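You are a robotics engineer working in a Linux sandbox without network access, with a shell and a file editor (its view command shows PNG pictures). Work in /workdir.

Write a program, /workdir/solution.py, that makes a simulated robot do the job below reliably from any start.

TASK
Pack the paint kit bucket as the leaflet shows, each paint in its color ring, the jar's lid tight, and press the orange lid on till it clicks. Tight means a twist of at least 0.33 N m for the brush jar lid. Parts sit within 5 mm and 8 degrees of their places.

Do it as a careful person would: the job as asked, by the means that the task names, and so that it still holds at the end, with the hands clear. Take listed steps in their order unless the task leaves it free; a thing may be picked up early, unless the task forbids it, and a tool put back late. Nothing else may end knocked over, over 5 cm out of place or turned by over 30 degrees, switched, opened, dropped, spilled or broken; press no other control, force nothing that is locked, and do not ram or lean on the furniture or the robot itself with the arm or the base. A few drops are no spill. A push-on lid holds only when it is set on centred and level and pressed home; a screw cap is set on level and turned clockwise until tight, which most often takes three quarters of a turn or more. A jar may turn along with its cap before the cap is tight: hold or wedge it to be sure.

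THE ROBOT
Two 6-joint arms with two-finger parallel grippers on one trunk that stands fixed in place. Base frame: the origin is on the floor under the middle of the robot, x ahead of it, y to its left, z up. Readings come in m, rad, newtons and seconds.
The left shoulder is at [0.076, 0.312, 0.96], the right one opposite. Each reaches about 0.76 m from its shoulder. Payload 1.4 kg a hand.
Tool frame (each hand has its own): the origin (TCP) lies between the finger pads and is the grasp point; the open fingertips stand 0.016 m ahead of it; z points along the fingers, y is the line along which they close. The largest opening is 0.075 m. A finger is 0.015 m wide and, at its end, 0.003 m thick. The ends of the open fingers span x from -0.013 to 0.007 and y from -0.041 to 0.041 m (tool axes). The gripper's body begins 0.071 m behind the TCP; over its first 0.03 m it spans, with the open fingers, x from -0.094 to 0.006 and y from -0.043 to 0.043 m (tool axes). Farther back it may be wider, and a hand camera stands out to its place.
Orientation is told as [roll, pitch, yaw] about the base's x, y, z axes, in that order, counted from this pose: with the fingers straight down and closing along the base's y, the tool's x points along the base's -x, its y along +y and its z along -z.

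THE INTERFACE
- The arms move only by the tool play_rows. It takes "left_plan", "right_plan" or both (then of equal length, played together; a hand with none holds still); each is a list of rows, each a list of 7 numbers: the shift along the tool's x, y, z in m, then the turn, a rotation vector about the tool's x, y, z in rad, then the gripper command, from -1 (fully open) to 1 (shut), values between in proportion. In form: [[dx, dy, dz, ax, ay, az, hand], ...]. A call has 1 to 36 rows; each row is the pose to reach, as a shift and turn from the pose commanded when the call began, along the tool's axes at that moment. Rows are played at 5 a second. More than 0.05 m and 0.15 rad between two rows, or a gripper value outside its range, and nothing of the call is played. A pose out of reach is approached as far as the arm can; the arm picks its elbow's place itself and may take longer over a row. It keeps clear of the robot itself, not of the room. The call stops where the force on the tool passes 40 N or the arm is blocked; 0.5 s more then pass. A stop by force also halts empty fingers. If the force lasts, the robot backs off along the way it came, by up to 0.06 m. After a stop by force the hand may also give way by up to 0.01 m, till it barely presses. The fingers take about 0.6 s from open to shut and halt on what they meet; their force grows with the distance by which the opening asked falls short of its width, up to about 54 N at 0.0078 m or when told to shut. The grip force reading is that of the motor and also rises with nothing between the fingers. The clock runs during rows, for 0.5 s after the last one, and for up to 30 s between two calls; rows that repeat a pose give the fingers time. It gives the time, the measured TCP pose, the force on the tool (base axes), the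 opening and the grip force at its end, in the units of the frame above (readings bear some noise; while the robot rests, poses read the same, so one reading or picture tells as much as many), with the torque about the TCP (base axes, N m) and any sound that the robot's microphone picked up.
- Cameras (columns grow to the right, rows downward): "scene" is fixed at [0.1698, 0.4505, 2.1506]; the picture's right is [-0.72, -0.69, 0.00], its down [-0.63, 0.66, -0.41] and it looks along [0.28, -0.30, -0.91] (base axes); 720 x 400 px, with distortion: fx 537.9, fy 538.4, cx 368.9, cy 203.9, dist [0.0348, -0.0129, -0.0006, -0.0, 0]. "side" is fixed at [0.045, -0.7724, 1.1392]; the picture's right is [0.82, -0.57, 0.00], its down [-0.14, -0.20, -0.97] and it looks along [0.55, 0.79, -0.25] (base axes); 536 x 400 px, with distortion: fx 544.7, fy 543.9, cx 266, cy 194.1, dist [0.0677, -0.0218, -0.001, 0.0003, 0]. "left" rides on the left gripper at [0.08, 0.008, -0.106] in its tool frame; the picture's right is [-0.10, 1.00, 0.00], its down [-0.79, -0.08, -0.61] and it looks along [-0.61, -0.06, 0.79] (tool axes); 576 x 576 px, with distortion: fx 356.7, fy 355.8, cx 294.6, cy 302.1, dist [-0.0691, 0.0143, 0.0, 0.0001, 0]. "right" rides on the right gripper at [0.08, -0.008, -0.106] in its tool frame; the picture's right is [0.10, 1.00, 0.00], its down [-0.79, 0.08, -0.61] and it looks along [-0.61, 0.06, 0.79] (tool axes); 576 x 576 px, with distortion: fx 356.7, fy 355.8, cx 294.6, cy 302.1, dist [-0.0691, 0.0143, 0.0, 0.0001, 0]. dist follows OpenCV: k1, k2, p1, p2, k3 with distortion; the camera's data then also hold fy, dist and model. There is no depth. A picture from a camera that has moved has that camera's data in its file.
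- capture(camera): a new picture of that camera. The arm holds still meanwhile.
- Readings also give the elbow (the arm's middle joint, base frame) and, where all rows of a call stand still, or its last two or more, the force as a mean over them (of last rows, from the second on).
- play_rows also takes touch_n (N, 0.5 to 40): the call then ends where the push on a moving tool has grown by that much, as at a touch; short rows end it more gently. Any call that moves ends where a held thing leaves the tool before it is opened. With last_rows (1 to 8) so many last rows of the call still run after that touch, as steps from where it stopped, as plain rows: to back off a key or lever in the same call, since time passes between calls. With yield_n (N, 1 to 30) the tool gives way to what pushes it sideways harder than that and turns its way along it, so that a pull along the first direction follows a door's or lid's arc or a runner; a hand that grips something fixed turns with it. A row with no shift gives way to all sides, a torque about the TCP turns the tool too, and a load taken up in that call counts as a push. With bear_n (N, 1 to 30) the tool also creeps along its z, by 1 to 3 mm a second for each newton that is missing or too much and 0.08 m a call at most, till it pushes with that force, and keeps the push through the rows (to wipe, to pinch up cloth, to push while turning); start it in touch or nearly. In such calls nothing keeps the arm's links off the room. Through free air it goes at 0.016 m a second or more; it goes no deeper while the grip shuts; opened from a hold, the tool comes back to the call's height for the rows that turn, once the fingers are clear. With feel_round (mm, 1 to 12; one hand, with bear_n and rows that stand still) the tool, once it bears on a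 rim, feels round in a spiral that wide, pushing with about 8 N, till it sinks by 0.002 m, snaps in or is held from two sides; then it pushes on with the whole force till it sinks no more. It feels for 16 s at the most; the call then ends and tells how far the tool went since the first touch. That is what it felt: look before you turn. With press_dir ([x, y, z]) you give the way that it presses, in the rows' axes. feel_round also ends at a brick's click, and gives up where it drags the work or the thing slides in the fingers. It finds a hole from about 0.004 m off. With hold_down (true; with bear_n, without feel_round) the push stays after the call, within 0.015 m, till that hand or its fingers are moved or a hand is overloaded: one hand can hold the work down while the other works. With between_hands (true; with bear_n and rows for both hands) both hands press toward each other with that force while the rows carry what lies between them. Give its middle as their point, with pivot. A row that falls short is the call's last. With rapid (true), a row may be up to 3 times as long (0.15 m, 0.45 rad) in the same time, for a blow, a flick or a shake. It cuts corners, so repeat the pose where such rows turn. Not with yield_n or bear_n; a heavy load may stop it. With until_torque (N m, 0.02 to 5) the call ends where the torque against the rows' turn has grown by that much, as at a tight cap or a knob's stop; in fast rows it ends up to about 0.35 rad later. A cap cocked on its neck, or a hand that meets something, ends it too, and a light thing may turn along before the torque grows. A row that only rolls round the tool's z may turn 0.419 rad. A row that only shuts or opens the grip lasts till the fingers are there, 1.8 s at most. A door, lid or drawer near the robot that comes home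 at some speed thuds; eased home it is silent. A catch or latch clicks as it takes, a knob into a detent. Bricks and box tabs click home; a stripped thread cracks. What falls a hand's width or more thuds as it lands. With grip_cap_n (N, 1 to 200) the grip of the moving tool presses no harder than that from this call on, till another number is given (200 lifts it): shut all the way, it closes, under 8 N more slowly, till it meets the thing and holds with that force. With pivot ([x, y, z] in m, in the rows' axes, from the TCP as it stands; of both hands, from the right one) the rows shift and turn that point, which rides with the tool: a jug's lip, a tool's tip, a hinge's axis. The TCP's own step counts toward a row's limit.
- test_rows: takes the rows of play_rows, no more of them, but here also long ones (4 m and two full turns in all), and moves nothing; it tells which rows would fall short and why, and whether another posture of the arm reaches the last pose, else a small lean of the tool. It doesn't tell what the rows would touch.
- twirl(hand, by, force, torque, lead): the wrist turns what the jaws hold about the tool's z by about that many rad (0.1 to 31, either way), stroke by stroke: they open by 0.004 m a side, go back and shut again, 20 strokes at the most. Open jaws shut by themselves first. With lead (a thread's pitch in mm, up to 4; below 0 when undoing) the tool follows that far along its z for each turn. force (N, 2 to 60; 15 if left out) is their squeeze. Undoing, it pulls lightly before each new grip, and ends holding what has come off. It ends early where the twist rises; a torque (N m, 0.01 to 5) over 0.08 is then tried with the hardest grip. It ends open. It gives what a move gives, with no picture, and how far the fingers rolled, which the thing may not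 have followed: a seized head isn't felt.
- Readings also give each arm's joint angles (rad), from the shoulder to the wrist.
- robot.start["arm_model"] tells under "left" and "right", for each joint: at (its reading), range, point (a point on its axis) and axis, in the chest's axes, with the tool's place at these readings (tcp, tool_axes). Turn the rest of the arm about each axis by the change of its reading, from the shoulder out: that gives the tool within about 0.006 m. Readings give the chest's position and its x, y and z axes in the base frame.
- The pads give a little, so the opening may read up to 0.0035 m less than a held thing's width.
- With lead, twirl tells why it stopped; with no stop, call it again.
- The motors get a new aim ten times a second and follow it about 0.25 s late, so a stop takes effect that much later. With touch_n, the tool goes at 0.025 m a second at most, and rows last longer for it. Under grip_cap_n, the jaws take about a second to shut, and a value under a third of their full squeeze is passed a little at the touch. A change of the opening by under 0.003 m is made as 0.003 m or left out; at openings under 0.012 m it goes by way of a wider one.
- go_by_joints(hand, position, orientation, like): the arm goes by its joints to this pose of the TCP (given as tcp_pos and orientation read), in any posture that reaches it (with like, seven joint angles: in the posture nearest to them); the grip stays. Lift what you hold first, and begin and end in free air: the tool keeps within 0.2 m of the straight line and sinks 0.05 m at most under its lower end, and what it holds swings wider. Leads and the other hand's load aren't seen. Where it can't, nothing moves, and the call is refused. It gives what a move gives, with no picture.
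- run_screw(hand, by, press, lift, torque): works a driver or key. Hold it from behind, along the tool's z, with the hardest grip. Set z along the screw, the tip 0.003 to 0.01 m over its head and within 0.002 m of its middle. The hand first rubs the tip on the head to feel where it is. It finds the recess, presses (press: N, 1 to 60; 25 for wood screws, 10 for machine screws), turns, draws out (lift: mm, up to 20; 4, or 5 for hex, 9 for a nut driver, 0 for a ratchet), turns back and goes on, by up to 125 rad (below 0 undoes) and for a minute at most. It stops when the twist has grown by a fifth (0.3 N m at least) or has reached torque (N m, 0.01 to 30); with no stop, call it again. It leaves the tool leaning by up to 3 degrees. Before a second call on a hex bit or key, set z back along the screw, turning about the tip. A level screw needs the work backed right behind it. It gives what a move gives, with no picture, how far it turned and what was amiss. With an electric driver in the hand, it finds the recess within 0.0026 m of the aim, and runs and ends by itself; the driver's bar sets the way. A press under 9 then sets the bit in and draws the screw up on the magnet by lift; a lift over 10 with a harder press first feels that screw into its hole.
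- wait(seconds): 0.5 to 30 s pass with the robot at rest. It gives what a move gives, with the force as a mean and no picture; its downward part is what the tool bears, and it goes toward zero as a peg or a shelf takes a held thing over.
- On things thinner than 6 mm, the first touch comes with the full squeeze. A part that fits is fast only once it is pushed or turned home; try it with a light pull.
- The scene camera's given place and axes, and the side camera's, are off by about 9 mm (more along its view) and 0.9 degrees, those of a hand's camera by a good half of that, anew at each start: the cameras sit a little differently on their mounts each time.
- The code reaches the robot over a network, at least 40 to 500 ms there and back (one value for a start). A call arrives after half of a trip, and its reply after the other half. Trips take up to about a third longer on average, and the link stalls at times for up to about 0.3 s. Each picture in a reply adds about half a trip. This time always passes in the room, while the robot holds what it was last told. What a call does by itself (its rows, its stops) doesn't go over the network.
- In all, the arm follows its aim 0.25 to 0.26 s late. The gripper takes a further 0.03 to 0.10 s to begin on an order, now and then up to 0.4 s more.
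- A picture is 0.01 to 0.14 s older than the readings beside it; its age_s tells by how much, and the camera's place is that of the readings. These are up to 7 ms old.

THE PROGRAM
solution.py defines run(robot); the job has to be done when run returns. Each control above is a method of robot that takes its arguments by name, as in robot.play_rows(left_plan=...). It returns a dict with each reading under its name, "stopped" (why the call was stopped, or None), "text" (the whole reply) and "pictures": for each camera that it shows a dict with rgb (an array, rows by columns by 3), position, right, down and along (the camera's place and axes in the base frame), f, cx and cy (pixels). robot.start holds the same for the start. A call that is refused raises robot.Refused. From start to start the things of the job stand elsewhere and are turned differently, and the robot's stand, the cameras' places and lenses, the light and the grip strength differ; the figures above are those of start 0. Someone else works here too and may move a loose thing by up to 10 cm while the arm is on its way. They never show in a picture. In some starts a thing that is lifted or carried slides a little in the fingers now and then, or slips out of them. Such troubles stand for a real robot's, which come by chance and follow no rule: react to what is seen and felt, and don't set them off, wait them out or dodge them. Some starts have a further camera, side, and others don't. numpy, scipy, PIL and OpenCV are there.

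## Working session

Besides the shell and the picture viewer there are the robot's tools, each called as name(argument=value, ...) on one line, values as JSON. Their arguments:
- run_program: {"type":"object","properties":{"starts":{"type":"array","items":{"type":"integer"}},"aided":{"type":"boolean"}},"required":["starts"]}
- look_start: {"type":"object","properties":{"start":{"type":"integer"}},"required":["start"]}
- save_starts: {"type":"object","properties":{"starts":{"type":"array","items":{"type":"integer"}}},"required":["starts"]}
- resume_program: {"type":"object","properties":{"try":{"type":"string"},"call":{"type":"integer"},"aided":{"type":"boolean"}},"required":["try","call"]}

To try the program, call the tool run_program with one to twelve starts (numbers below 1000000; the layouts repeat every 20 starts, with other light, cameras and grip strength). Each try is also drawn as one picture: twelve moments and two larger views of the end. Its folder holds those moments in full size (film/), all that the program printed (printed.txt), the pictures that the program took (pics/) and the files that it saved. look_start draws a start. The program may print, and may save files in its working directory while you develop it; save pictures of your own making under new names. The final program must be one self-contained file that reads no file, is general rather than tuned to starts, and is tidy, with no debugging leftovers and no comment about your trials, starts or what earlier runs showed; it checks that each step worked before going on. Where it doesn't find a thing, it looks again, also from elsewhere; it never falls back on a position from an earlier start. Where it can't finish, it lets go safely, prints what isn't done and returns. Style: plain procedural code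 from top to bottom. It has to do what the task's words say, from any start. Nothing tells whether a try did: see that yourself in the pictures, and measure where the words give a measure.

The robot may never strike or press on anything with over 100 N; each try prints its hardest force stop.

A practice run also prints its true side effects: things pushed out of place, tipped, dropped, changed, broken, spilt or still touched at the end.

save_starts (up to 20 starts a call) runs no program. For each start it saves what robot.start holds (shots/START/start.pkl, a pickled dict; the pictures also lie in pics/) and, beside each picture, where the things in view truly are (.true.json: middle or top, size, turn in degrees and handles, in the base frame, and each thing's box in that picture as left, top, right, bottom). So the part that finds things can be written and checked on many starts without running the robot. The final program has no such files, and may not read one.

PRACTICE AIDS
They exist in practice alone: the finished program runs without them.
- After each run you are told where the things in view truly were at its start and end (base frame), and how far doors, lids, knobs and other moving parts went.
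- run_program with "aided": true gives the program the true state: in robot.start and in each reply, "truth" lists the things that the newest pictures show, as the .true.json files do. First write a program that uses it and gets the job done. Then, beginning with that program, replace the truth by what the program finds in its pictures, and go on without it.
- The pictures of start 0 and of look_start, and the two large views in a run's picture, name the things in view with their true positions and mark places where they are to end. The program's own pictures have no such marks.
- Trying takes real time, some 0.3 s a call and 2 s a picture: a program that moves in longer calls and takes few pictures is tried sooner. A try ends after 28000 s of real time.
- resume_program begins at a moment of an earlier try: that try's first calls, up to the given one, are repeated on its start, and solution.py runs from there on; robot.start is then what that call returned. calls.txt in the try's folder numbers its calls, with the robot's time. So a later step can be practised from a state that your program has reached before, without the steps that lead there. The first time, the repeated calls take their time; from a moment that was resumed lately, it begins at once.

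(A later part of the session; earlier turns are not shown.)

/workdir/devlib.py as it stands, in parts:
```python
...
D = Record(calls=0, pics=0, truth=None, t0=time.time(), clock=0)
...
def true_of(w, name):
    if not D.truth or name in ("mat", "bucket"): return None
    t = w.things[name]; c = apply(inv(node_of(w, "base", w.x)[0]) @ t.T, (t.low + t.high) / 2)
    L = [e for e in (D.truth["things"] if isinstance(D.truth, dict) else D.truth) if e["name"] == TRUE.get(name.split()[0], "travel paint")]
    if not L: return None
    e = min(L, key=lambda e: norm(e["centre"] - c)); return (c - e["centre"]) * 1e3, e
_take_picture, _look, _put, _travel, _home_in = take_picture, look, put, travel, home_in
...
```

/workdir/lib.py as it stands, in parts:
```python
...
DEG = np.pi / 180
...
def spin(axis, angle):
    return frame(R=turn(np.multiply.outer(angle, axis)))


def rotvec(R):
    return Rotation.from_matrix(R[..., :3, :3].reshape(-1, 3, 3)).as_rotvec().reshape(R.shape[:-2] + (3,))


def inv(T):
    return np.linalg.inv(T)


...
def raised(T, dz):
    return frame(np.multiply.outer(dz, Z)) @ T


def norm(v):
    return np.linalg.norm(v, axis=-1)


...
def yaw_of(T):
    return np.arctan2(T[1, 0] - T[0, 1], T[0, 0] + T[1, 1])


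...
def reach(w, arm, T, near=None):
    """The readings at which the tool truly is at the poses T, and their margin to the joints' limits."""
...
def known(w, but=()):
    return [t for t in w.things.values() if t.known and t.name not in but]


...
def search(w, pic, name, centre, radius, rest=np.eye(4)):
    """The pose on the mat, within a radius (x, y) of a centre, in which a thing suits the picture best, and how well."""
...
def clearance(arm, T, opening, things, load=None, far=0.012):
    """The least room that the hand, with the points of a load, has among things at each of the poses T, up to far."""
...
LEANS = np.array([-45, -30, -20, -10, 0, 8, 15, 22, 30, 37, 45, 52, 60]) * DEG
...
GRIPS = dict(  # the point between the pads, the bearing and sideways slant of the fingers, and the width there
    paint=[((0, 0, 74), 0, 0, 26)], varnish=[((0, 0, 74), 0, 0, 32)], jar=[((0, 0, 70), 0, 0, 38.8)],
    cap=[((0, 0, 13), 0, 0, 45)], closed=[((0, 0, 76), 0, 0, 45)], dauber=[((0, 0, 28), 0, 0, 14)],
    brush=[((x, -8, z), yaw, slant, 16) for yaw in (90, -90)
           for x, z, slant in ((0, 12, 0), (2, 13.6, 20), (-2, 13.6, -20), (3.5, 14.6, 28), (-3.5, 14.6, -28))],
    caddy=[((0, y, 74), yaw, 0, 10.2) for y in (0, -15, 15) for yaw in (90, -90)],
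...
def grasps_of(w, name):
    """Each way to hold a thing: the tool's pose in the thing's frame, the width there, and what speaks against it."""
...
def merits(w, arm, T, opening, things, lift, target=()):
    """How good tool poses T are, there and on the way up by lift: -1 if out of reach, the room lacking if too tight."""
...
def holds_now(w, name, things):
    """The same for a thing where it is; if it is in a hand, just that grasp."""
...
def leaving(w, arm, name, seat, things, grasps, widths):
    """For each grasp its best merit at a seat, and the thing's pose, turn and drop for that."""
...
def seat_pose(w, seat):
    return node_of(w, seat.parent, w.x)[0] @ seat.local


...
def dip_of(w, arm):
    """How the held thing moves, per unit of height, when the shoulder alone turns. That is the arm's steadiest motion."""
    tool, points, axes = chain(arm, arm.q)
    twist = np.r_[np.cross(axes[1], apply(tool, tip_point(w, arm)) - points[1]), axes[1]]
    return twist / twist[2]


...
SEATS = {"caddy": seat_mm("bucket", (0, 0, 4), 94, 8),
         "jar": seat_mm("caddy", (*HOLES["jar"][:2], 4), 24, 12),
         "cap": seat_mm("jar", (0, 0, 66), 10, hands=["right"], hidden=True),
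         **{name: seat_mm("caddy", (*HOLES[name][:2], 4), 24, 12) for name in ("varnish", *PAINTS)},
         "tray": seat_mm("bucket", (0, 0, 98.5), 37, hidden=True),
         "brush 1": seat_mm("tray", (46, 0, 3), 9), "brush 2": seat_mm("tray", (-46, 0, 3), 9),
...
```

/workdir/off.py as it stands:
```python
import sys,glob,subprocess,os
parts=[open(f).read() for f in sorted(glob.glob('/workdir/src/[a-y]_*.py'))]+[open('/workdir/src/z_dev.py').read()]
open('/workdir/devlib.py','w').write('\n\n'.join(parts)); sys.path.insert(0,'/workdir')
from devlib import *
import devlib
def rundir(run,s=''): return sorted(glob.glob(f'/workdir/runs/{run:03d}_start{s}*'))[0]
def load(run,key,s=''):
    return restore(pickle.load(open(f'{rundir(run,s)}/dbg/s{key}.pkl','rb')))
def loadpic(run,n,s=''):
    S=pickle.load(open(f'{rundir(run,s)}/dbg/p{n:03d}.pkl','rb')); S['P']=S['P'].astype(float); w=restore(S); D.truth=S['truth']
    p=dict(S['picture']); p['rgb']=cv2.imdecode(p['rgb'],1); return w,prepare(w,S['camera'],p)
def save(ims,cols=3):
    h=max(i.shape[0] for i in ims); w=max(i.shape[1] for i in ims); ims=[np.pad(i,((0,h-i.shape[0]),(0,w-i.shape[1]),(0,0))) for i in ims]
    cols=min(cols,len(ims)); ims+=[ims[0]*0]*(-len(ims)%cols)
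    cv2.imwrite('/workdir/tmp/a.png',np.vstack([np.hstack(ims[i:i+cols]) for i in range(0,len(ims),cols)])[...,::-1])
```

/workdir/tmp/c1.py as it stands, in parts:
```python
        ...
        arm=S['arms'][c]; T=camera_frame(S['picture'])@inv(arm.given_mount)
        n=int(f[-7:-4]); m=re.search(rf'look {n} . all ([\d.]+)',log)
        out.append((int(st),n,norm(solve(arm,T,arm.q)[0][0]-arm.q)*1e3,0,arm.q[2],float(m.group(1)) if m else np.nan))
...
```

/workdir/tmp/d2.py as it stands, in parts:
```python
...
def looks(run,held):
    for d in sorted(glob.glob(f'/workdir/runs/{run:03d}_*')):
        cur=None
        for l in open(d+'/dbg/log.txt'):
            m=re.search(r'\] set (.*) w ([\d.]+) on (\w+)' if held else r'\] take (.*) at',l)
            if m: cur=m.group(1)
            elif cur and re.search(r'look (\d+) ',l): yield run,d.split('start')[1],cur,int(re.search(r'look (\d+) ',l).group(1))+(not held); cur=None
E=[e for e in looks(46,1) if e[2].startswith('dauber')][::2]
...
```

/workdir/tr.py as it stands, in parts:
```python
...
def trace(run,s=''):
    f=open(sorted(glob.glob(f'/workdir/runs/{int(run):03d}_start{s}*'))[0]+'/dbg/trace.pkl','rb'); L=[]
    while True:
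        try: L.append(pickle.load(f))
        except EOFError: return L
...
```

View /workdir/tmp/a.png

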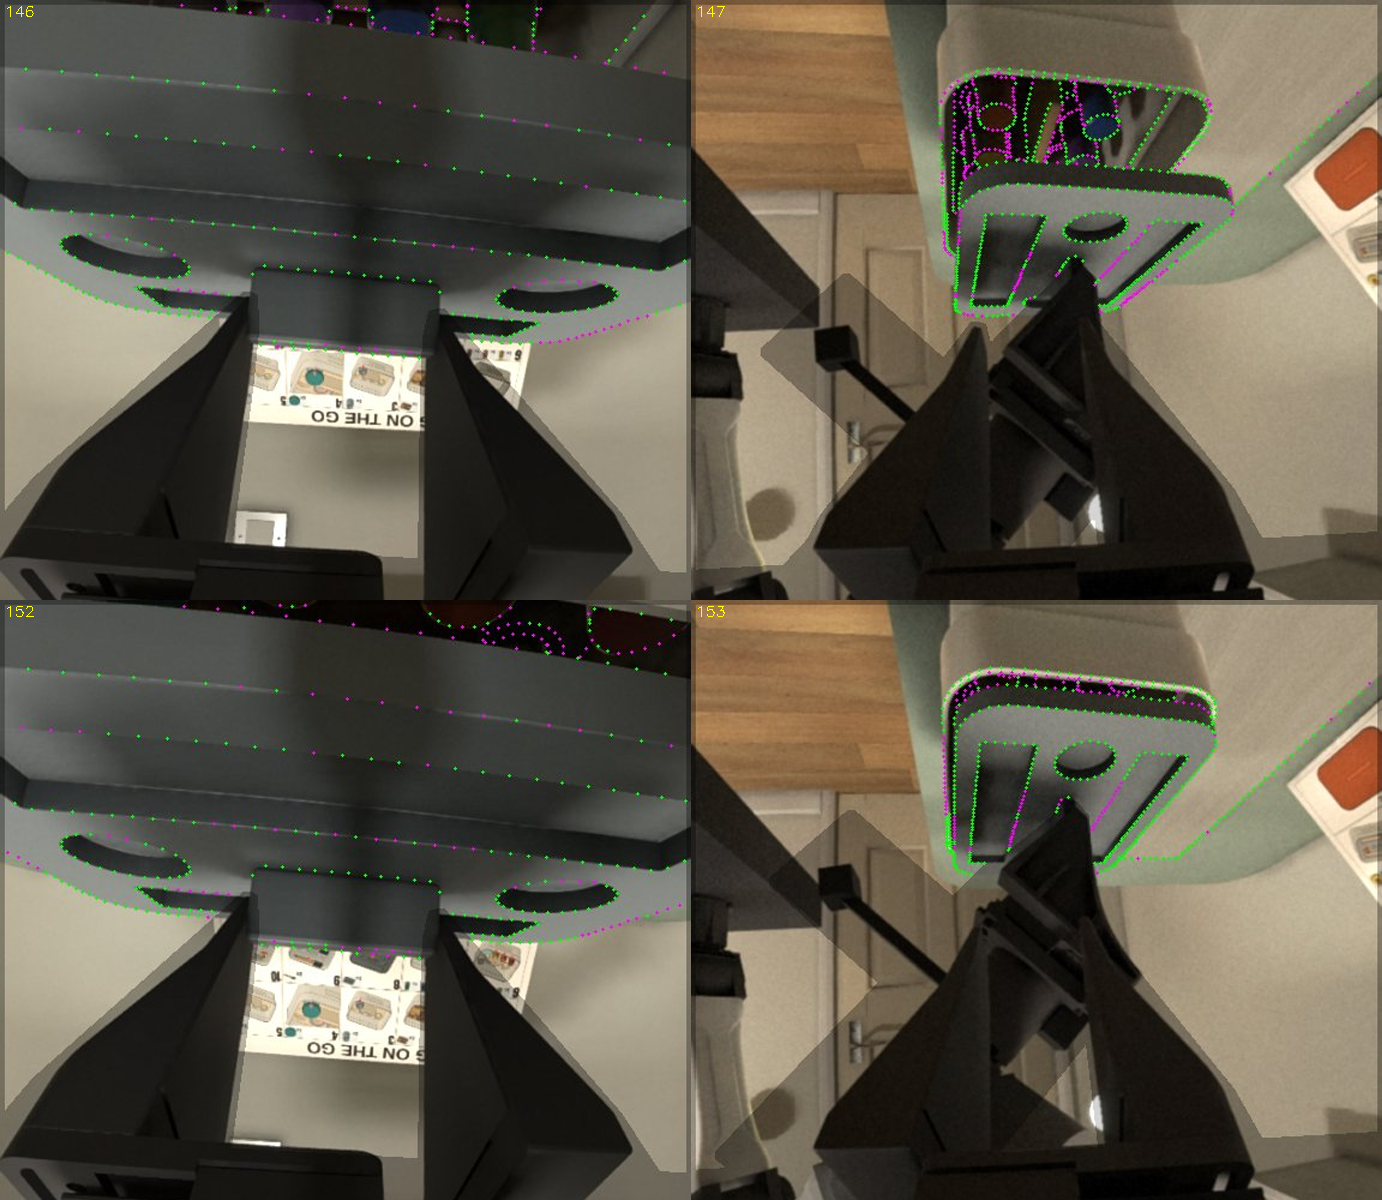

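```bash
cd /workdir && cat > tmp/t1.py <<'E'
from off import *
import re,sys
def tr(run,st):
    f=open(f'{rundir(run,st)}/dbg/trace.pkl','rb'); o={}
    while 1:
        try: r=pickle.load(f); o[r['call']]=r
        except EOFError: return o
for st in sys.argv[1:]:
    st='start'[:0]+st
    L=open(f'{rundir(50,st)}/dbg/log.txt').read(); L=L[L.index('STEP 24'):L.index('STEP 25')].split('\n'); TR=tr(50,st)
    print('##',st)
    last=None
    for i,l in enumerate(L):
        m=re.search(r'look (\d+)',l)
        if m: last=int(m.group(1))
        if 'lower' in l:
            c=int(l[1:l.index(']')])
            n=last-('True' in l)
            w,pic=loadpic(50,n,st); devlib.take_picture=lambda w,c:pic; devlib._look(w,pic.camera)
            arm=w.arms['right']; B=w.things['bucket'].T@SEATS['tray'].local; t=w.things['tray']
            def rel(T):
                R=inv(B)@T; R=R if R[0,0]>0 else R@spin(Z,np.pi); return np.r_[R[:3,3]*1e3, rotvec(R)/DEG]
            loc=inv(arm.T)@t.T
            lc=int(re.match(r'\[(\d+)',[x for x in L if f'look {n} ' in x][0]).group(1))
            s=f'{c} {"OK " if "True" in l else "no "} seen {rel(t.T)}'
            for k in range(lc+1,min(c,lc+6)+1):
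                if k in TR and TR[k]['hand']=='right': s+=f' >{rel(TR[k]["T"]@loc)}'
            e=[e for e in D.truth if e['name']=='travel paint'] if not isinstance(D.truth,dict) else [e for e in D.truth['things'] if e['name']=='travel paint']
            print(re.sub(r'\s+',' ',s)[:230])
E
./r tmp/t1.py 39 33 34 36 37 38 40
```

```text
## 39
631 no seen [ 0.8 1.6 43.2 0.2 -0.1 -0.4] >[ 3.1 3. 36.9 0. -0. -0.5] >[ 6.3 5.4 36.6 0.3 -0.5 -0.5]
647 no seen [ 1.4 0.4 43. 0. -0. -0.4] >[ 2.2 0.7 37.6 -0.3 0.2 -0.4] >[ 4.5 2.1 36.2 -0.2 -0.1 -0.5]
658 no seen [-0.5 0.5 45.7 0.2 -0.1 -0.2] >[ 0.1 1.1 37.3 -0.3 0.5 -0.4] >[ 1.2 2. 34. -0.4 0.5 -0.3]
674 no seen [ 0.7 2.7 44.9 0.3 -0. -0.3] >[ 2.9 4.6 36.9 0.1 0.1 -0.4] >[ 3.2 4.9 36.5 0.1 0.1 -0.4]
697 no seen [ 4.3 0.6 46. 0.1 -0.3 -0.5] >[ 4.3 1. 46.3 0.3 -0.3 -0.6] >[ 4. 0.5 44.7 0.1 -0.3 -0.4] >[ 5.9 4.6 36.5 0.2 -0.2 -0.4] >[ 8.5 6.6 36.1 0.5 -0.7 -0.5]
718 no seen [ 1.4 -0.4 44.7 0. -0.4 -0.3] >[ 1.6 -2.3 34.2 -1.2 0.3 -0.6] >[ 2.6 -3.8 32.6 -1.8 0.2 -0.6] >[ 3.2 -3.3 31. -2.5 -0.7 -0.4] >[ 4.7 -3.9 28.6 -3.3 -1.5 -0. ]
729 no seen [-0.2 2.6 46. 0.5 0.2 -0.5] >[-0.2 2.6 36.7 0.1 0.7 -0.7] >[ 1.1 3.9 35.6 0.3 0.6 -0.9]
740 no seen [ 2.2 2.8 44.9 0.1 -0.3 -0.5] >[ 4.2 5. 36.5 0.2 -0.1 -0.8] >[ 5.7 6.1 36.2 0.3 -0.3 -0.9]
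751 no seen [ 3. -0.4 46.7 0. -0.2 -0.5] >[ 6.3 2.5 37.1 -0. -0.1 -0.5] >[ 7.2 3.3 36.6 0.2 -0.2 -0.5]
762 no seen [-1.9 -1.5 41.9 -0.1 -0.2 -0.2] >[-1. -0.3 36.1 -0.2 0.1 -0.5] >[-0. 0.5 34. -0.3 0.2 -0.4]
785 OK seen [ 1.1 0.8 43.9 0.3 -0.4 -0.5] >[-0.2 -0.4 25.4 -1.1 1. -0.6] >[ 0.1 -0.5 15.1 -1.4 1.2 -0.6] >[ 1.6 1.1 2.3 -1. 0.6 -0.6] >[ 2.9 2.3 1.1 -0.6 0.1 -0.7]
## 33
618 no seen [ 0.8 0.9 43.7 0.1 -0.2 -0.2] >[-0.1 -0.2 34.4 -0.8 0.7 -0.1] >[ 0.5 -1.1 33.7 -1.1 0.7 -0.3]
629 no seen [ 0.2 0.5 41.9 0. -0.1 -0.5] >[ 0.5 -0.9 35. -0.8 0.3 -0.5] >[ 0.5 -1.1 34.6 -0.8 0.2 -0.4]
639 no seen [-0.2 1.6 45.9 0.6 -0.7 -0.1] >[-0.9 1.2 37. -0. 0. -0.2] >[-0.4 2.2 34.4 0.1 0.1 -0. ]
650 no seen [ 0.6 2.4 44.1 -0. -0.8 0.1] >[ 1.5 4.1 37.1 -0.1 -0.4 0.2] >[ 2.4 5.8 35.3 0.3 -0.4 -0. ]
665 no seen [ 3.4 0.7 45.4 0.7 -0.7 -0.2] >[ 3.9 0.3 35.9 0.1 -0.2 -0.2] >[ 4.7 0.3 35.5 0. -0.3 -0.3]
675 no seen [ 0.6 -0.9 44.5 0.6 -0.4 -0.2] >[ 1.1 -3. 35.4 -0.6 0.1 -0.4] >[ 1.2 -3.1 34.8 -0.7 0. -0.3]
689 no seen [-0.8 2.8 42.5 0.4 -0.4 -0.4] >[-0.6 3. 36.5 0.1 -0. -0.4] >[-0.5 3.1 35.9 0.1 0.1 -0.4]
710 no seen [ 4. 2.8 45.9 0.2 -0.3 -0.3] >[ 6.2 4.9 36.4 0.1 -0.2 -0.1] >[ 7.7 6.4 35.8 0.2 -0.3 -0.2]
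724 no seen [ 3.3 -1. 43.9 0.3 -0. -0.5] >[ 5.4 0.1 36.2 0. 0.1 -0.5] >[ 7.6 0.9 35.2 -0. -0.2 -0.6]
748 no seen [-1.2 -3.2 41.5 -0.4 0.2 -0.5] >[ 1.3 -0.8 46. -0. -0.2 -0.6] >[-1.8 -1.6 43.1 -0.1 0.5 -0.4] >[-0.6 -1.4 44.2 -0. 0.2 -0.7] >[-1.1 -0.2 36.1 -0.4 0.9 -0.6] >[ 0.3 1. 34.8 -0.5 0.9 -0.4]
772 OK seen [ 1.9 0.4 44.8 0.6 -0.8 -0.1] >[-0.1 -1.2 25.4 -1. 0.9 -0.2] >[-0.4 -0.8 16.8 -1.2 1.3 -0.1] >[ 1.6 1.2 1.1 -0.7 0.6 -0.1]
## 34
588 no seen [ 0.4 -0. 42.4 0.4 -0.6 -0.1] >[-0.3 -0.9 35.8 -0.3 -0. -0.1] >[ 0.1 -1.1 33.2 -0.5 0.1 -0. ]
599 no seen [ 1.8 1.1 45.7 0.2 -0.4 -0.7] >[ 2.5 2.3 36.6 0. 0.1 -0.5] >[ 5. 3.9 36.1 0.2 -0.2 -0.7]
613 no seen [-0.5 1.2 45.2 0. -0.4 -0.3] >[-0.8 2. 36.8 -0.3 0.4 -0.1] >[-0.7 2.5 34.7 -0.1 0.7 -0.1]
624 no seen [ 0.8 3.4 44.9 -0.1 -0.7 0. ] >[ 1.3 5.5 37. -0. -0.2 -0. ] >[ 1.2 6.3 36.2 0.1 -0.1 -0. ]
640 no seen [ 3.4 0.5 44.7 0.1 -0.2 -0.4] >[ 5. 2.2 36.4 -0. 0.1 -0.3] >[ 5.6 2.6 35.8 -0.1 0.1 -0.2]
654 no seen [ 1.7 -1.1 44.3 0.2 -0.3 -0.3] >[ 1.8 -3.7 34.5 -1.2 0.2 -0.4] >[ 1.7 -3.7 33.5 -1.4 0.2 -0.4]
665 no seen [-1.5 2.2 44.4 0.3 -0.1 -0.4] >[-1.9 1.8 37. -0.3 0.5 -0.3] >[-1.7 2.3 35.7 -0.4 0.7 -0.3]
676 no seen [ 3.3 2.9 45.8 -0.3 -0.6 0. ] >[ 4.4 5.1 37.9 -0.3 -0.1 0.1] >[ 6.3 7. 36.6 0.1 -0.4 -0. ]
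690 no seen [ 3.3 -1.7 44.6 0.3 -0.3 -0.2] >[ 5.3 -0.7 36.8 0. -0.2 -0.2] >[ 6.9 -0.3 35.7 -0.1 -0.3 -0.4]
701 no seen [-0.8 -1. 44.9 0.1 -0.2 0. ] >[-1.4 -0.8 36.7 -0.3 0.5 0.1] >[ 0.1 -2.7 33.4 -1.2 0.4 -0. ]
722 no seen [ 0.4 0.1 44. 0.3 -0.3 -0. ] >[-0.1 -1.1 34.7 -0.5 0.4 -0.2] >[ 0.4 -2.7 33.3 -1.2 0.3 -0.1]
736 no seen [ 0.2 1.5 44.1 0.3 -0.2 -0.2] >[-0.3 1.5 36.5 0. 0.3 -0.4] >[-0.5 2.1 35.6 0.1 0.4 -0.4]
751 OK seen [-1.8 0.9 45.7 -0.1 -0.3 -0.4] >[-1.9 0.6 37.7 -0.6 0.3 -0.4] >[-1.5 1.9 33. -0.6 0.6 -0.6] >[-0.2 2. 9.6 -1.1 1.1 -0.3] >[ 1.6 2.3 5.7 -1. 0.6 -0.5] >[ 4.2 3.4 3.8 -0.6 -0.2 -0.6]
## 36
654 no seen [ 0.9 -0.1 42.8 0.6 -0.7 -0. ] >[ 0.4 -1.2 36.9 0.1 -0.3 0.1] >[ 1.6 -2.6 34.2 -0.9 -0.6 0.1]
678 OK seen [ 1.5 0.5 45.3 0.3 -0.5 -0.5] >[ 0.4 -0.6 29.4 -0.8 0.8 -0.5] >[ 0.5 -0.6 18.1 -1. 1. -0.4] >[ 2. 0.6 1.8 -0.8 0.7 -0.5] >[ 3.4 2.1 0.1 -0.3 0.2 -0.7]
## 37
603 OK seen [ 0.9 0.3 40.3 0.3 -0.4 0.1] >[-0.5 -0.4 25.5 -0.7 0.8 0.2] >[-0.4 -1. 18.7 -1. 1. 0.1] >[ 0.5 0.4 1.8 -0.7 0.8 0. ]
## 38
632 OK seen [ 0.5 1.2 43.4 0.4 -0.3 -0.4] >[-0.4 0. 35. -0.5 0.4 -0.3] >[ 0.1 0.1 32.2 -1. 0.6 -0.2] >[ 1.4 0.7 9.2 -1.7 1. -0.3] >[ 2.7 2.7 6.3 -0.9 0.3 -0.6] >[ 6.7 5.6 3.3 -0. -0.8 -1.1]
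## 40
595 OK seen [ 0.6 0.3 41.4 0.4 -0.3 0. ] >[-0.4 -0.4 25. -0.7 1. -0.1] >[ 1.5 1.2 0.5 -0.3 0.6 -0.2]
```

```bash
cd /workdir && cat > tmp/t2.py <<'E'
from off import *
import sys
for st in ['39','35','33','36','38','44']:
    w=load(50,25,st)
    B=w.things['bucket'].T; print('##',st,'bucket',B[:3,3]*1e3,yaw_of(B)/DEG,'tray',w.things['tray'].T[:3,3]*1e3,yaw_of(w.things['tray'].T)/DEG)
    for name in ['brush 1','brush 2']:
        things=known(w,[name]); g,wd,ag=grasps_of(w,name)
        print(name,w.things[name].T[:3,3]*1e3,yaw_of(w.things[name].T)/DEG)
        for arm in w.arms.values():
            m=leaving(w,arm,name,SEATS[name],things,g,wd)[0].reshape(-1,13)
            h=[h for h in holds_now(w,name,things) if h.arm is arm]
            print(' ',arm.name,'seat ok',[(int(i),int(LEANS[j]/DEG+.5*np.sign(LEANS[j])),round(float(m[i,j]),1)) for i,j in zip(*np.nonzero(m>0))],'holds',len(h[0].merit) if h else 0)
E
./r tmp/t2.py
```

```text
## 39 bucket [462.4 -25.8   0.2] -1.1549300749207876 tray [463.  -24.8  98.7] -1.8092231246360226
brush 1 [ 420.3 -377.2    0. ] 0.21773671668617503
  left seat ok [] holds 0
  right seat ok [] holds 40
brush 2 [411.9 387.3  -0. ] 0.7459982482758825
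  left seat ok [(5, 8, 0.3), (5, 15, 1.0), (5, 22, 1.1)] holds 44
  right seat ok [(0, 0, 0.7), (0, 8, 1.1), (0, 15, 1.1), (0, 22, 1.1)] holds 0
## 35 bucket [461.  -29.9   0.3] 2.0776925468605167 tray [461.2 -30.1  99.1] 1.9964845911035276
brush 1 [ 456.5 -429.3    0. ] -90.34633506043515
  left seat ok [] holds 0
  right seat ok [(5, -20, 0.7), (5, -10, 0.6)] holds 16
brush 2 [ 417.9 -238.7    0. ] -0.0035052705678648623
  left seat ok [(5, 15, 1.0), (5, 22, 1.1)] holds 0
  right seat ok [(0, 0, 1.1), (0, 8, 1.1), (0, 15, 1.1), (0, 22, 1.1)] holds 31
## 33 bucket [463.4 -27.1   0.4] -1.1101647297725017 tray [463.4 -27.2  99.2] -1.2062069954911143
brush 1 [ 411.3 -248.8   -0. ] 0.06118804087005021
  left seat ok [] holds 0
  right seat ok [(5, -20, 0.6)] holds 35
brush 2 [ 451.8 -431.6    0. ] -89.8856514570904
  left seat ok [(5, 8, 0.5), (5, 15, 1.1), (5, 22, 1.1)] holds 0
  right seat ok [(0, 0, 1.0), (0, 8, 1.1), (0, 15, 1.1), (0, 22, 1.1)] holds 16
## 36 bucket [467.1 -31.3   0.3] -0.782445859664725 tray [467.6 -31.4  99.1] -1.2713100376861777
brush 1 [ 441.5 -432.4   -0. ] -90.14009967099948
  left seat ok [] holds 0
  right seat ok [(0, 22, 0.4), (5, -20, 0.7), (5, -10, 0.5)] holds 18
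brush 2 [ 403.3 -241.1    0.1] -0.017191943118656197
  left seat ok [(5, 15, 0.7), (5, 22, 1.1)] holds 0
  right seat ok [(0, 0, 1.1), (0, 8, 1.1), (0, 15, 1.1), (0, 22, 1.1)] holds 36
## 38 bucket [445.2 -40.3   0.3] -9.552111544013428 tray [448.1 -39.6  98.4] -10.353932725122164
brush 1 [ 410.8 -387.6   -0. ] -0.819828825172068
  left seat ok [] holds 0
  right seat ok [(0, 15, 0.9), (0, 22, 1.1)] holds 41
brush 2 [ 413.5 -221.7    0.1] 0.6612250513836101
  left seat ok [(5, 8, 0.8), (5, 15, 1.1), (5, 22, 1.1)] holds 0
  right seat ok [(0, 0, 1.1), (0, 8, 1.1), (0, 15, 1.1), (0, 22, 1.1)] holds 17
## 44 bucket [459.7 -30.4   0.5] 1.2874737689502858 tray [462.8 -29.1  98.6] 0.3485692710159949
brush 1 [ 457.  -426.9    0. ] -89.68951604362145
  left seat ok [] holds 0
  right seat ok [(0, 22, 0.5), (5, -10, 0.7)] holds 17
brush 2 [ 415.  -251.9    0. ] 0.12639220689445282
  left seat ok [(5, 15, 0.9), (5, 22, 1.1)] holds 0
  right seat ok [(0, 0, 1.1), (0, 8, 1.1), (0, 15, 1.1), (0, 22, 1.1)] holds 37
```

```bash
cd /workdir && cat > tmp/t2.py <<'E'
from off import *
import sys
w=load(50,25,'39'); name='brush 1'
things=known(w,[name]); g,wd,ag=grasps_of(w,name)
print(LEANS/DEG)
for arm in w.arms.values():
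    print(arm.name, arm.limits.T)
    T=seat_pose(w,SEATS[name])@g
    m=merits(w,arm,T,wd+0.007,things,0.017).reshape(-1,13)
    q,mg=reach(w,arm,T); mg=mg.reshape(-1,13); q=q.reshape(-1,13,6)
    sp=clearance(arm,T,0.023,things).reshape(-1,13)
    for i in range(10):
        print(GRIPS['brush'][i][1:3],' '.join(f'{a:5.2f}/{b*1e3:3.0f}' for a,b in zip(mg[i][1:10],sp[i][1:10])))
print(w.x[w.arms['right'].joint_slot])
np.set_printoptions(precision=2); print(q[0,1:10],q[5,1:10])
E
./r tmp/t2.py
```

```text
[-45. -30. -20. -10.   0.   8.  15.  22.  30.  37.  45.  52.  60.]
left [[-2.6 -1.5  0.6 -1.5  0.  -2.1]
 [ 3.   2.1  3.1  1.5  3.1  2.1]]
(90, 0)  0.00/ -1 -0.01/  1 -0.12/  1 -1.00/  0 -1.00/  0 -1.00/  0 -1.00/  0 -1.00/ -0 -1.00/ -0
(90, 20) -1.00/ -1 -1.00/ -1 -1.00/ -1 -1.00/ -1 -1.00/ -1 -1.00/ -1 -1.00/ -0 -1.00/ -1 -1.00/ -1
(90, -20)  0.02/ -1 -0.01/ -1 -0.06/ -1 -0.12/ -1 -0.19/ -1 -0.25/ -1 -1.00/ -0 -1.00/ -1 -1.00/ -1
(90, 28) -1.00/ -2 -1.00/ -1 -1.00/ -1 -1.00/ -1 -1.00/ -2 -1.00/ -1 -1.00/ -1 -1.00/ -2 -1.00/ -2
(90, -28)  0.03/ -4 -0.00/ -1 -0.05/ -1 -0.12/ -1 -0.20/ -2 -0.27/ -1 -0.36/ -1 -1.00/ -2 -1.00/ -2
(-90, 0) -1.00/ -1 -1.00/  1 -1.00/  1 -1.00/  0 -1.00/  0 -1.00/  0 -1.00/  0 -0.22/ -0  0.16/ -0
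(-90, 20) -1.00/ -1 -1.00/ -1 -1.00/ -1 -1.00/ -1 -1.00/ -1 -1.00/ -1 -1.00/ -1 -1.00/ -1 -1.00/ -1
(-90, -20) -1.00/ -1 -1.00/ -1 -1.00/ -1 -1.00/ -1  0.19/ -1  0.41/ -1  0.58/ -0  0.73/ -1  0.83/ -1
(-90, 28) -1.00/ -2 -1.00/ -1 -1.00/ -1 -1.00/ -1 -1.00/ -2 -1.00/ -1 -1.00/ -1 -1.00/ -2 -1.00/ -2
(-90, -28) -1.00/ -2 -1.00/ -1 -1.00/ -1  0.24/ -1  0.50/ -2  0.67/ -1  0.80/ -1  0.92/ -2  1.01/ -2
right [[-2.6 -1.5  0.6 -1.5  0.  -2.1]
 [ 3.   2.1  3.1  1.5  3.1  2.1]]
(90, 0) -1.00/ -1 -1.00/  1 -1.00/  1 -1.00/  0 -1.00/  0 -0.33/  0  0.11/  0  0.33/ -0  0.48/ -0
(90, 20) -1.00/ -1 -1.00/ -1 -1.00/ -1 -1.00/ -1 -1.00/ -1 -1.00/ -1 -1.00/ -0 -1.00/ -1 -1.00/ -1
(90, -20) -1.00/ -1 -1.00/ -1 -0.06/ -1  0.36/ -1  0.56/ -1  0.70/ -1  0.82/ -0  0.93/ -1  1.01/ -1
(90, 28) -1.00/ -2 -1.00/ -1 -1.00/ -1 -1.00/ -1 -1.00/ -2 -1.00/ -1 -1.00/ -1 -1.00/ -2 -1.00/ -2
(90, -28) -1.00/ -4 -0.38/ -1  0.32/ -1  0.61/ -1  0.78/ -2  0.90/ -1  1.00/ -1  1.01/ -2  0.99/ -2
(-90, 0)  0.08/ -1  0.06/  1  0.03/  1 -0.05/  0 -1.00/  0 -1.00/  0 -1.00/  0 -1.00/ -0 -1.00/ -0
(-90, 20) -1.00/ -1 -1.00/ -1 -1.00/ -1 -1.00/ -1 -1.00/ -1 -1.00/ -1 -1.00/ -1 -1.00/ -1 -1.00/ -1
(-90, -20)  0.09/ -1  0.06/ -1  0.01/ -1 -0.05/ -1 -0.12/ -1 -0.18/ -1 -0.26/ -0 -0.36/ -1 -1.00/ -1
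(-90, 28) -1.00/ -2 -1.00/ -1 -1.00/ -1 -1.00/ -1 -1.00/ -2 -1.00/ -1 -1.00/ -1 -1.00/ -2 -1.00/ -2
(-90, -28)  0.11/ -2  0.07/ -1  0.02/ -1 -0.05/ -1 -0.13/ -2 -0.20/ -1 -0.29/ -1 -0.41/ -2 -0.53/ -2
[ 0.  -0.   0.  -0.1  0.  -0.   0.   0.   0.   0.   0.  -0.  -0.  -0.  -0.  -0.  -0.  -0. ]
[[ 0.68  1.41  0.18  1.88  1.93 -0.79]
 [ 0.65  1.38  0.18  1.82  1.82 -0.84]
 [ 0.62  1.36  0.18  1.76  1.7  -0.88]
 [ 0.58  1.33  0.18  1.69  1.56 -0.92]
 [ 0.54  1.32  0.18  1.64  1.44 -0.95]
 [ 0.51  1.26  0.27  1.54  1.34 -0.98]
 [ 0.47  1.04  0.71  1.26  1.23 -0.99]
 [ 0.43  0.94  0.93  1.08  1.1  -1.  ]
 [ 0.39  0.87  1.08  0.95  0.99 -1.01]] [[0.29 0.88 1.22 0.94 1.07 1.98]
 [0.33 0.91 1.07 1.1  1.23 2.  ]
 [0.38 0.98 0.87 1.29 1.4  2.03]
 [0.43 1.13 0.55 1.54 1.56 2.08]
 [0.47 1.12 0.58 1.6  1.68 2.12]
 [0.51 1.12 0.58 1.64 1.78 2.17]
 [0.54 1.14 0.58 1.7  1.87 2.21]
 [0.58 1.16 0.58 1.78 1.97 2.28]
 [0.61 1.38 0.18 2.06 2.06 2.34]]
```

```bash
cd /workdir && cat > tmp/t2.py <<'E'
from off import *
import sys
w=load(50,25,'39'); name='brush 1'
things=known(w,[name]); g,wd,ag=grasps_of(w,name)
arm=w.arms['right']
for op in (0.020,0.023):
  for dz in (0,0.002,0.004):
    T=raised(seat_pose(w,SEATS[name]),dz)@g
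    sp=clearance(arm,T,op,things).reshape(-1,13)
    print(op,dz,' | '.join(f'{GRIPS["brush"][i][2]}: '+' '.join(f'{b*1e3:4.1f}' for b in sp[i][3:9]) for i in (0,2,4)))
# on the mat
t=w.things[name]
for op in (0.034,):
    T=t.T@g; sp=clearance(arm,T,op,[w.things['mat'],t]).reshape(-1,13)
    print('mat',' | '.join(f'{GRIPS["brush"][i][2]}: '+' '.join(f'{b*1e3:4.1f}' for b in sp[i][3:9]) for i in (0,2,4)))
E
./r tmp/t2.py; grep -h "take brush" runs/04[56]_*/dbg/log.txt runs/050*/dbg/log.txt | awk '{print $(NF-6),$(NF-2),$NF}' | sort | uniq -c | sort -rn | head -30
```

```text
0.02 0 0:  2.1  2.0  2.0  1.9  1.4  1.4 | -20:  0.5  0.6  0.3  0.6  0.6 -0.2 | -28: -0.3 -0.1 -0.4 -0.1 -0.3 -0.8
0.02 0.002 0:  2.3  2.5  2.0  2.0  2.0  1.6 | -20:  1.1  1.5  1.4  0.7  1.0  1.3 | -28:  0.5  0.9  0.6  0.1  0.6  0.4
0.02 0.004 0:  4.1  4.5  3.3  2.3  2.0  2.0 | -20:  2.1  1.7  2.1  2.4  1.6  1.5 | -28:  1.8  1.3  1.8  1.9  1.0  1.2
0.023 0 0:  0.8  0.5  0.5  0.5  0.5 -0.1 | -20: -0.6 -0.6 -0.8 -0.8 -0.4 -1.2 | -28: -1.2 -1.4 -1.7 -1.2 -1.1 -2.1
0.023 0.002 0:  2.1  2.5  1.3  0.5  0.5  0.5 | -20:  0.4  0.2  0.7  0.2 -0.4 -0.1 | -28: -0.4 -0.2 -0.1 -0.8 -0.8 -0.5
0.023 0.004 0:  4.1  4.5  3.3  2.3  1.4  0.5 | -20:  0.9  1.1  0.7  1.0  1.1  0.1 | -28:  0.4  0.3  0.5  1.0  0.3 -0.1
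mat 0:  5.5  6.0  4.9  4.2  3.6  3.1 | -20:  1.1  1.6  0.5 -0.2 -0.7 -1.2 | -28:  0.2  0.6 -0.3 -1.0 -1.5 -1.9
     23 right 8 90
     15 right 21 91
      7 right 22 0
      6 right 8 89
      5 right 21 90
      4 right 22 1
      4 right 0 89
      3 right 22 -0
      3 right 21 92
      2 right 8 91
      2 right 8 -0
      2 right 22 91
      2 right 20 -90
      2 right 0 90
      2 left 21 -91
      1 right 8 88
      1 right 8 87
      1 right 8 1
      1 right 8 0
      1 right 28 93
      1 right 20 -91
      1 right 20 -89
      1 right 15 89
      1 right 15 88
      1 right 10 -90
      1 right 0 1
      1 left 21 -124
      1 left 15 -90
```

```bash
cd /workdir && cat > tmp/t3.py <<'E'
from off import *
import re,sys,glob
def tr(d):
    f=open(f'{d}/dbg/trace.pkl','rb'); o={}
    while 1:
        try: r=pickle.load(f); o[r['call']]=r
        except EOFError: return o
out=[]
for d in sorted(glob.glob('runs/04[456]_*')+glob.glob('runs/050_*')):
    run=int(d[5:8]); st=d.split('start')[1]
    L=open(f'{d}/dbg/log.txt').read()
    if 'STEP 24' not in L: continue
    L=L[L.index('STEP 24'):]; L=L[:L.index('STEP 25')] if 'STEP 25' in L else L; L=L.split('\n'); TR=tr(d)
    k=0
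    for i,l in enumerate(L):
        if l.split()[1:2]==['set']: k=0; onb='bucket' in l
        if 'lower' in l and onb:
            c=int(l[1:l.index(']')])
            looks=[(int(re.match(r'\[(\d+)',x).group(1)),int(re.search(r'look (\d+)',x).group(1)),x.split()[3]) for x in L[:i] if ' look ' in x]
            lc,n,cam=[x for x in looks if x[2]=='l'][-1] if any(x[2]=='l' for x in looks) else looks[-1]
            # state before next picture is not saved; refit
            w,pic=loadpic(run,n,st); devlib.take_picture=lambda w,c:pic; devlib._look(w,pic.camera)
            if not w.arms['right'].holds: continue
            arm=w.arms['right']; B=w.things['bucket'].T@SEATS['tray'].local; t=w.things['tray']
            def rel(T):
                R=inv(B)@T; R=R if R[0,0]>0 else R@spin(Z,np.pi); return np.r_[R[:3,3]*1e3, rotvec(R)/DEG]
            loc=inv(arm.T)@t.T; P=[rel(t.T)]+[rel(TR[j]['T']@loc) for j in range(lc+1,c+1) if j in TR and TR[j]['hand']=='right']
            j=max(j for j,p in enumerate(P) if p[2]>39.5 and all(q[2]>39.5 for q in P[:j])) if P[0][2]>39.5 else 0
            dip=dip_of(w,arm); e=P[j]+(37-P[j][2])*np.r_[dip[:3],dip[3:]*1e-3/DEG]
            out.append((run,int(st),k,'True' in l,e,P[-1])); k+=1
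pickle.dump(out,open('tmp/pecks.pkl','wb'))
for o in sorted(out,key=lambda o:norm(o[4][:2])):
    if norm(o[4][:2])<2.6: print(o[0],o[1],o[2],'OK' if o[3] else '--',o[4],'end',o[5] if not o[3] else '')
E
./r tmp/t3.py | tr -s ' '
```

```text
50 40 0 OK [ 0.1 -0.1 37. 0. 0.1 0. ] end 
50 42 1 OK [-0. 0.1 37. -0.5 0.5 -0.3] end 
50 39 0 OK [ 0.2 -0. 37. -0.2 0.2 -0.5] end 
46 30 0 OK [-0.1 -0.2 37. -0. 0.3 -0.2] end 
50 33 0 -- [ 0. 0.3 37. -0.4 0.5 -0.2] end [ 0.5 -1.1 33.7 -1.1 0.7 -0.3]
46 29 0 OK [-0. -0.3 37. 0.2 -0. -0. ] end 
46 22 1 OK [ 0.2 0.3 37. -0.2 0.8 -0.3] end 
50 33 1 -- [-0.4 0. 37. -0.4 0.3 -0.5] end [ 0.5 -1.1 34.6 -0.8 0.2 -0.4]
46 26 1 OK [-0.3 -0.3 37. -0.8 0.5 -0.1] end 
50 44 0 OK [-0.1 0.5 37. -0.2 0.3 -0.1] end 
46 21 0 OK [ 0.3 -0.5 37. -0.3 -0.3 0.1] end 
45 13 0 OK [ 0.3 -0.4 37. 0. -0. -0.1] end 
46 32 1 -- [ 0.6 0.1 37. -0.6 0.7 -0.5] end [ 4.9 3.5 35.3 -0.1 0.2 -0.9]
50 34 0 -- [-0.2 -0.5 37. -0.1 -0.1 -0.1] end [ 0.1 -1.1 33.2 -0.5 0.1 -0. ]
50 41 1 OK [ 0.6 0.1 37. -0.6 0.6 -0.4] end 
50 37 0 OK [ 0.6 -0. 37. -0. -0.1 0.1] end 
50 35 0 OK [ 0.4 0.4 37. -0.1 0.5 -0.2] end 
46 25 1 OK [-0.1 0.6 37. -0.2 0.7 -0.3] end 
50 36 0 -- [ 0.3 -0.5 37. 0.2 -0.2 -0. ] end [ 1.6 -2.6 34.2 -0.9 -0.6 0.1]
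46 22 0 -- [ 0.6 0.3 37. 0.1 -0. -0.2] end [ 2.5 -0.2 36.5 -0.1 -0.4 -0.3]
50 39 1 -- [ 0.5 -0.3 37. -0.4 0.6 -0.4] end [ 4.5 2.1 36.2 -0.2 -0.1 -0.5]
50 34 0 -- [-0.3 -0.5 37. -0.3 0.4 -0. ] end [ 0.4 -2.7 33.3 -1.2 0.3 -0.1]
50 38 0 OK [-0.3 0.6 37. -0.2 0.3 -0.4] end 
46 32 0 -- [-0.1 0.6 37. 0.5 -0.3 0.2] end [ 1.5 2. 34.9 0.6 -0.2 0.2]
50 43 0 OK [-0.7 -0. 37. -0.2 0.3 -0.3] end 
46 24 0 OK [ 0.2 0.7 37. 0.3 -0.2 -0. ] end 
50 36 1 OK [ 0.7 -0.1 37. -0.3 0.2 -0.5] end 
50 42 0 -- [ 0.7 -0.1 37. -0.3 0.4 -0. ] end [ 2. -2.5 33.5 -1.6 0. -0.2]
46 32 0 -- [ 0.8 -0.2 37. -0.1 0.1 -0. ] end [ 2.3 -2. 33.1 -1.3 -0.2 -0.3]
50 41 0 -- [ 0.8 0.3 37. -0.3 0.5 -0.3] end [ 4.6 2.7 35.5 0. -0.1 -0.2]
46 26 0 -- [ 0.6 -0.6 37. -0.1 0.2 -0.1] end [ 2.3 -2.5 34. -1. -0.1 -0.3]
46 23 0 OK [ 0.3 0.8 37. 0. 0.2 0. ] end 
50 39 0 -- [-0. 0.9 37. -0.3 0.5 -0.4] end [ 6.3 5.4 36.6 0.3 -0.5 -0.5]
50 34 1 -- [ 0.9 0.3 37. -0.4 0.4 -0.7] end [ 5. 3.9 36.1 0.2 -0.2 -0.7]
46 25 0 -- [ 0.7 0.8 37. -0.5 0.6 -0.2] end [ 5.1 4.9 35.7 -0. -0.1 -0.1]
50 34 1 -- [-0.6 0.8 37. -0.3 0.4 -0.2] end [-0.5 2.1 35.6 0.1 0.4 -0.4]
50 33 0 OK [ 1. -0.3 37. -0. -0. -0.1] end 
50 39 5 -- [ 0.4 -1.2 37. -0.6 0.4 -0.3] end [ 4.7 -3.9 28.6 -3.3 -1.5 -0. ]
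50 34 2 -- [-1.4 0.5 37. -0.6 0.4 -0.3] end [-0.7 2.5 34.7 -0.1 0.7 -0.1]
50 33 2 -- [-1.2 0.8 37. -0.1 0.1 -0.1] end [-0.4 2.2 34.4 0.1 0.1 -0. ]
46 32 1 -- [ 1.3 0.8 37. -0.5 0.7 -0.4] end [ 8. 6.3 35.9 0.4 -0.4 -0.4]
46 32 2 OK [-1.5 -0.1 37. -0.7 0.7 -0.2] end 
50 33 5 -- [-0.2 -1.6 37. -0. 0.3 -0.2] end [ 1.2 -3.1 34.8 -0.7 0. -0.3]
50 39 2 -- [-1.6 -0.4 37. -0.5 0.7 -0.2] end [ 1.2 2. 34. -0.4 0.5 -0.3]
50 33 3 -- [-0.2 1.8 37. -0.6 -0.1 0.1] end [ 2.4 5.8 35.3 0.3 -0.4 -0. ]
50 39 3 -- [-0.3 1.8 37. -0.4 0.7 -0.3] end [ 3.2 4.9 36.5 0.1 0.1 -0.4]
50 34 5 -- [ 0.9 -1.8 37. -0.4 0.4 -0.3] end [ 1.7 -3.7 33.5 -1.4 0.2 -0.4]
50 39 6 -- [-1.4 1.6 37. -0.3 1. -0.5] end [ 1.1 3.9 35.6 0.3 0.6 -0.9]
50 39 8 -- [ 1.8 -1.4 37. -0.7 0.8 -0.5] end [ 7.2 3.3 36.6 0.2 -0.2 -0.5]
50 39 7 -- [ 1.2 2. 37. -0.5 0.5 -0.5] end [ 5.7 6.1 36.2 0.3 -0.3 -0.9]
50 34 9 -- [-1.7 -1.7 37. -0.5 0.5 0. ] end [ 0.1 -2.7 33.4 -1.2 0.4 -0. ]
50 33 4 -- [ 2.5 -0.1 37. 0.1 0.1 -0.2] end [ 4.7 0.3 35.5 0. -0.3 -0.3]
50 33 9 -- [-1.4 -2.1 37. -0.6 0.9 -0.7] end [ 0.3 1. 34.8 -0.5 0.9 -0.4]
```

```bash
cd /workdir && awk '/STEP 16/,/screw_on/' runs/050_start44/dbg/log.txt | cut -c1-190 | head -50; awk '/STEP 1 /,/STEP 2 /' runs/050_start35/dbg/log.txt | cut -c1-190 | head -20;  awk '/STEP 29/,/END/' runs/050_start44/dbg/log.txt | grep -E "lower|heard|press" | cut -c1-190
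```

```text
[222] == STEP 16 pack cap real 807
[222] take cap at [ 586.8 -417.4    0. ] right merit 4.0 lean 10 bearing -120
[226]   look 55 r all 0.87 low: | cap 0.98/44 err [ 5.3  0.8 -5.8] tilt 0.0/0
[230]   look 56 r all 0.67 low: | cap 0.77/53 err [ 5.3  1.  -5.8] tilt 0.0/0
[234]   shut 43.9
[234] take -> True
[234] set cap w 43.9 on jar [424.4 -98.6  74.5]
[240]   look 57 r all 0.78 low: | cap 0.66/41 err [ 0.  -0.2  0.6] rel tilt 6.6/7
[241]   look 58 l all 0.79 low: | cap 0.99/16 err [0.2 0.1 1.3] rel tilt 6.6/7
[243]   look 59 r all 0.77 low: | cap 0.61/41 err [ 0.1 -0.1  0.8] rel tilt 1.7/3
[244]   look 60 l all 0.77 low: | cap 0.64/11 err [0.3 0.1 0.7] rel tilt 1.7/2
[247]   look 61 r all 0.73 low: | cap 0.60/42 err [-0.2 -0.1  1. ] rel tilt 1.3/2
[248]   look 62 l all 0.80 low: | cap 0.90/10 err [-0.  -0.   1.1] rel tilt 1.3/2
[252]   look 63 r all 0.75 low: | cap 0.60/42 err [0.  0.6 0.6] rel tilt 1.7/2
[253]   look 64 l all 0.80 low: | cap 0.27/11 err [0.1 0.5 0.8] rel tilt 1.7/2
[253] NOTE slid cap by [-1.5 -2.3 -4.5]
[254]   look 65 l all 0.80 low: | cap 0.45/11 err [-1.4 -2.  -3.4] rel tilt 1.1/2
[257]   look 66 r all 0.77 low: | cap 0.61/41 err [ 0.3 -0.2  1.2] rel tilt 2.8/4
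[258]   look 67 l all 0.79 low: | cap 0.77/13 err [0.5 0.  1.4] rel tilt 2.9/4
[265]   look 68 r all 0.70 low: | cap 0.72/29 err [-1.1 -4.4  2.2] rel tilt 0.4/1
[267]   lower True from [ 0.6  0.1 -1.4] to [-2.2 -4.6  2.6] q2 1.08 drop 0 Fz 1.1->13.8
[271]   look 69 r all 0.60 low:cap0.0/39 | cap 0.03/39 err [-2.  -0.4 -0.1] rel tilt 3.4/0
[271] set_down -> False
[271] hunt cap
[276]   look 70 r all 0.83 low: | cap 1.00/21 err [ 2.8 -2.9  2.9] rel tilt 0.4/0
[277]   look 71 r all 0.85 low: | cap 0.95/21 err [ 2.6 -2.7  2.7] rel tilt 0.5/0
[277] hunt -> None
[278] hunt bucket
[280]   look 72 r all 0.81 low: | cap 0.87/38 err [ 2.9 -1.9  2. ] rel tilt 1.1/0
[281]   look 73 r all 0.80 low: | cap 0.86/37 err [ 2.6 -1.6  2.1] rel tilt 1.1/0
[281] hunt -> None
[281] hunt cap
[283]   look 74 r all 0.87 low: | cap 0.95/22 err [ 2.5 -1.6  2.2] rel tilt 1.2/0
[284]   look 75 r all 0.87 low: | cap 0.95/22 err [ 2.5 -1.7  2.3] rel tilt 1.3/0
[284] hunt -> None
[287]   look 76 r all 0.77 low: | cap 0.60/43 err [ 2.6 -1.6  2.3] rel tilt 1.3/0
[290]   look 77 r all 0.76 low: | cap 0.70/37 err [ 2.6 -1.6  2. ] rel tilt 1.3/0
[292]   shut 43.9
[297]   look 78 r all 0.77 low: | cap 0.69/42 err [ 2.7 -1.4  2. ] rel tilt 1.5/0
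[300]   shut 43.9
[305]   look 79 r all 0.75 low: | cap 0.59/44 err [ 2.7 -1.   2. ] rel tilt 1.7/0
[309]   shut 43.9
[314]   look 80 r all 0.76 low: | cap 0.65/43 err [ 2.7 -0.9  2. ] rel tilt 1.8/0
[317]   shut 43.9
[317] screw_on -> True
[33] == STEP 1 clea brush 2 real 469
[33] take brush 2 at [503.9  -8.2  -0.1] right merit 5.1 lean 21 bearing 91
[37]   look 11 r all 0.75 low: | brush 2 0.81/93 err [ 5.3  1.6 -3.5] tilt 0.0/0
[41]   look 12 r all 0.80 low: | brush 2 0.79/95 err [ 5.3  1.4 -3.7] tilt 0.0/0
[45]   look 13 r all 0.78 low: | brush 2 0.78/95 err [ 5.2  1.4 -3.7] tilt 0.0/0
[49]   look 14 r all 0.81 low: | brush 2 0.80/95 err [ 5.2  1.2 -3.6] tilt 0.0/0
[54]   shut 0.0
[56] take -> False
[56] take brush 2 at [503.8  -8.7  -0.2] right merit 5.1 lean 21 bearing 91
[58]   look 15 r all 0.75 low: | brush 2 0.87/99 err [ 5.5  0.8 -3.3] tilt 0.0/0
[62]   look 16 r all 0.77 low: | brush 2 0.77/95 err [ 5.4  0.7 -3.2] tilt 0.0/0
[63]   look 17 r all 0.79 low: | brush 2 0.80/95 err [ 5.4  0.5 -3.1] tilt 0.1/0
[64]   look 18 r all 0.79 low: | brush 2 0.79/95 err [ 5.3  0.4 -3. ] tilt 0.1/0
[66]   shut 14.4
[66] take -> True
[66] set brush 2 w 14.4 on None [ 415.2 -238.7    0. ]
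[69]   look 19 r all 0.85 low: | brush 2 0.85/46 err [ 5.5  0.8 -1.3] tilt 1.9/1
[72]   look 20 r all 0.75 low: | brush 2 0.70/47 err [ 5.2  0.5 -1.2] tilt 0.9/2
[74]   look 21 r all 0.74 low: | brush 2 0.72/47 err [ 5.1  1.3 -1.5] tilt 1.8/3
[75]   lower True from [ 0.7 -0.   1.2] to [ 3.2 -0.1  0.8] q2 2.33 drop 0 Fz 0.6->5.0
[776]   lower False from [-0.7  0.2 -1.4] to [0.1 0.1 8.2] q2 1.00 drop 0 Fz -1.0->2.7
[787]   lower False from [-0.1  0.2 -1.6] to [0.7 0.1 8.9] q2 0.98 drop 0 Fz 0.8->1.7
[797]   lower False from [-2.6  0.5  0.5] to [-0.7 -0.9  8.9] q2 0.97 drop 0 Fz -0.7->2.1
[809]   lower True from [-1.1  1.8  1.5] to [0.5 0.1 1.4] q2 1.00 drop 0 Fz 0.4->5.3
[813]   ! play_rows {} heard: snap
[814] press_home -> True
```

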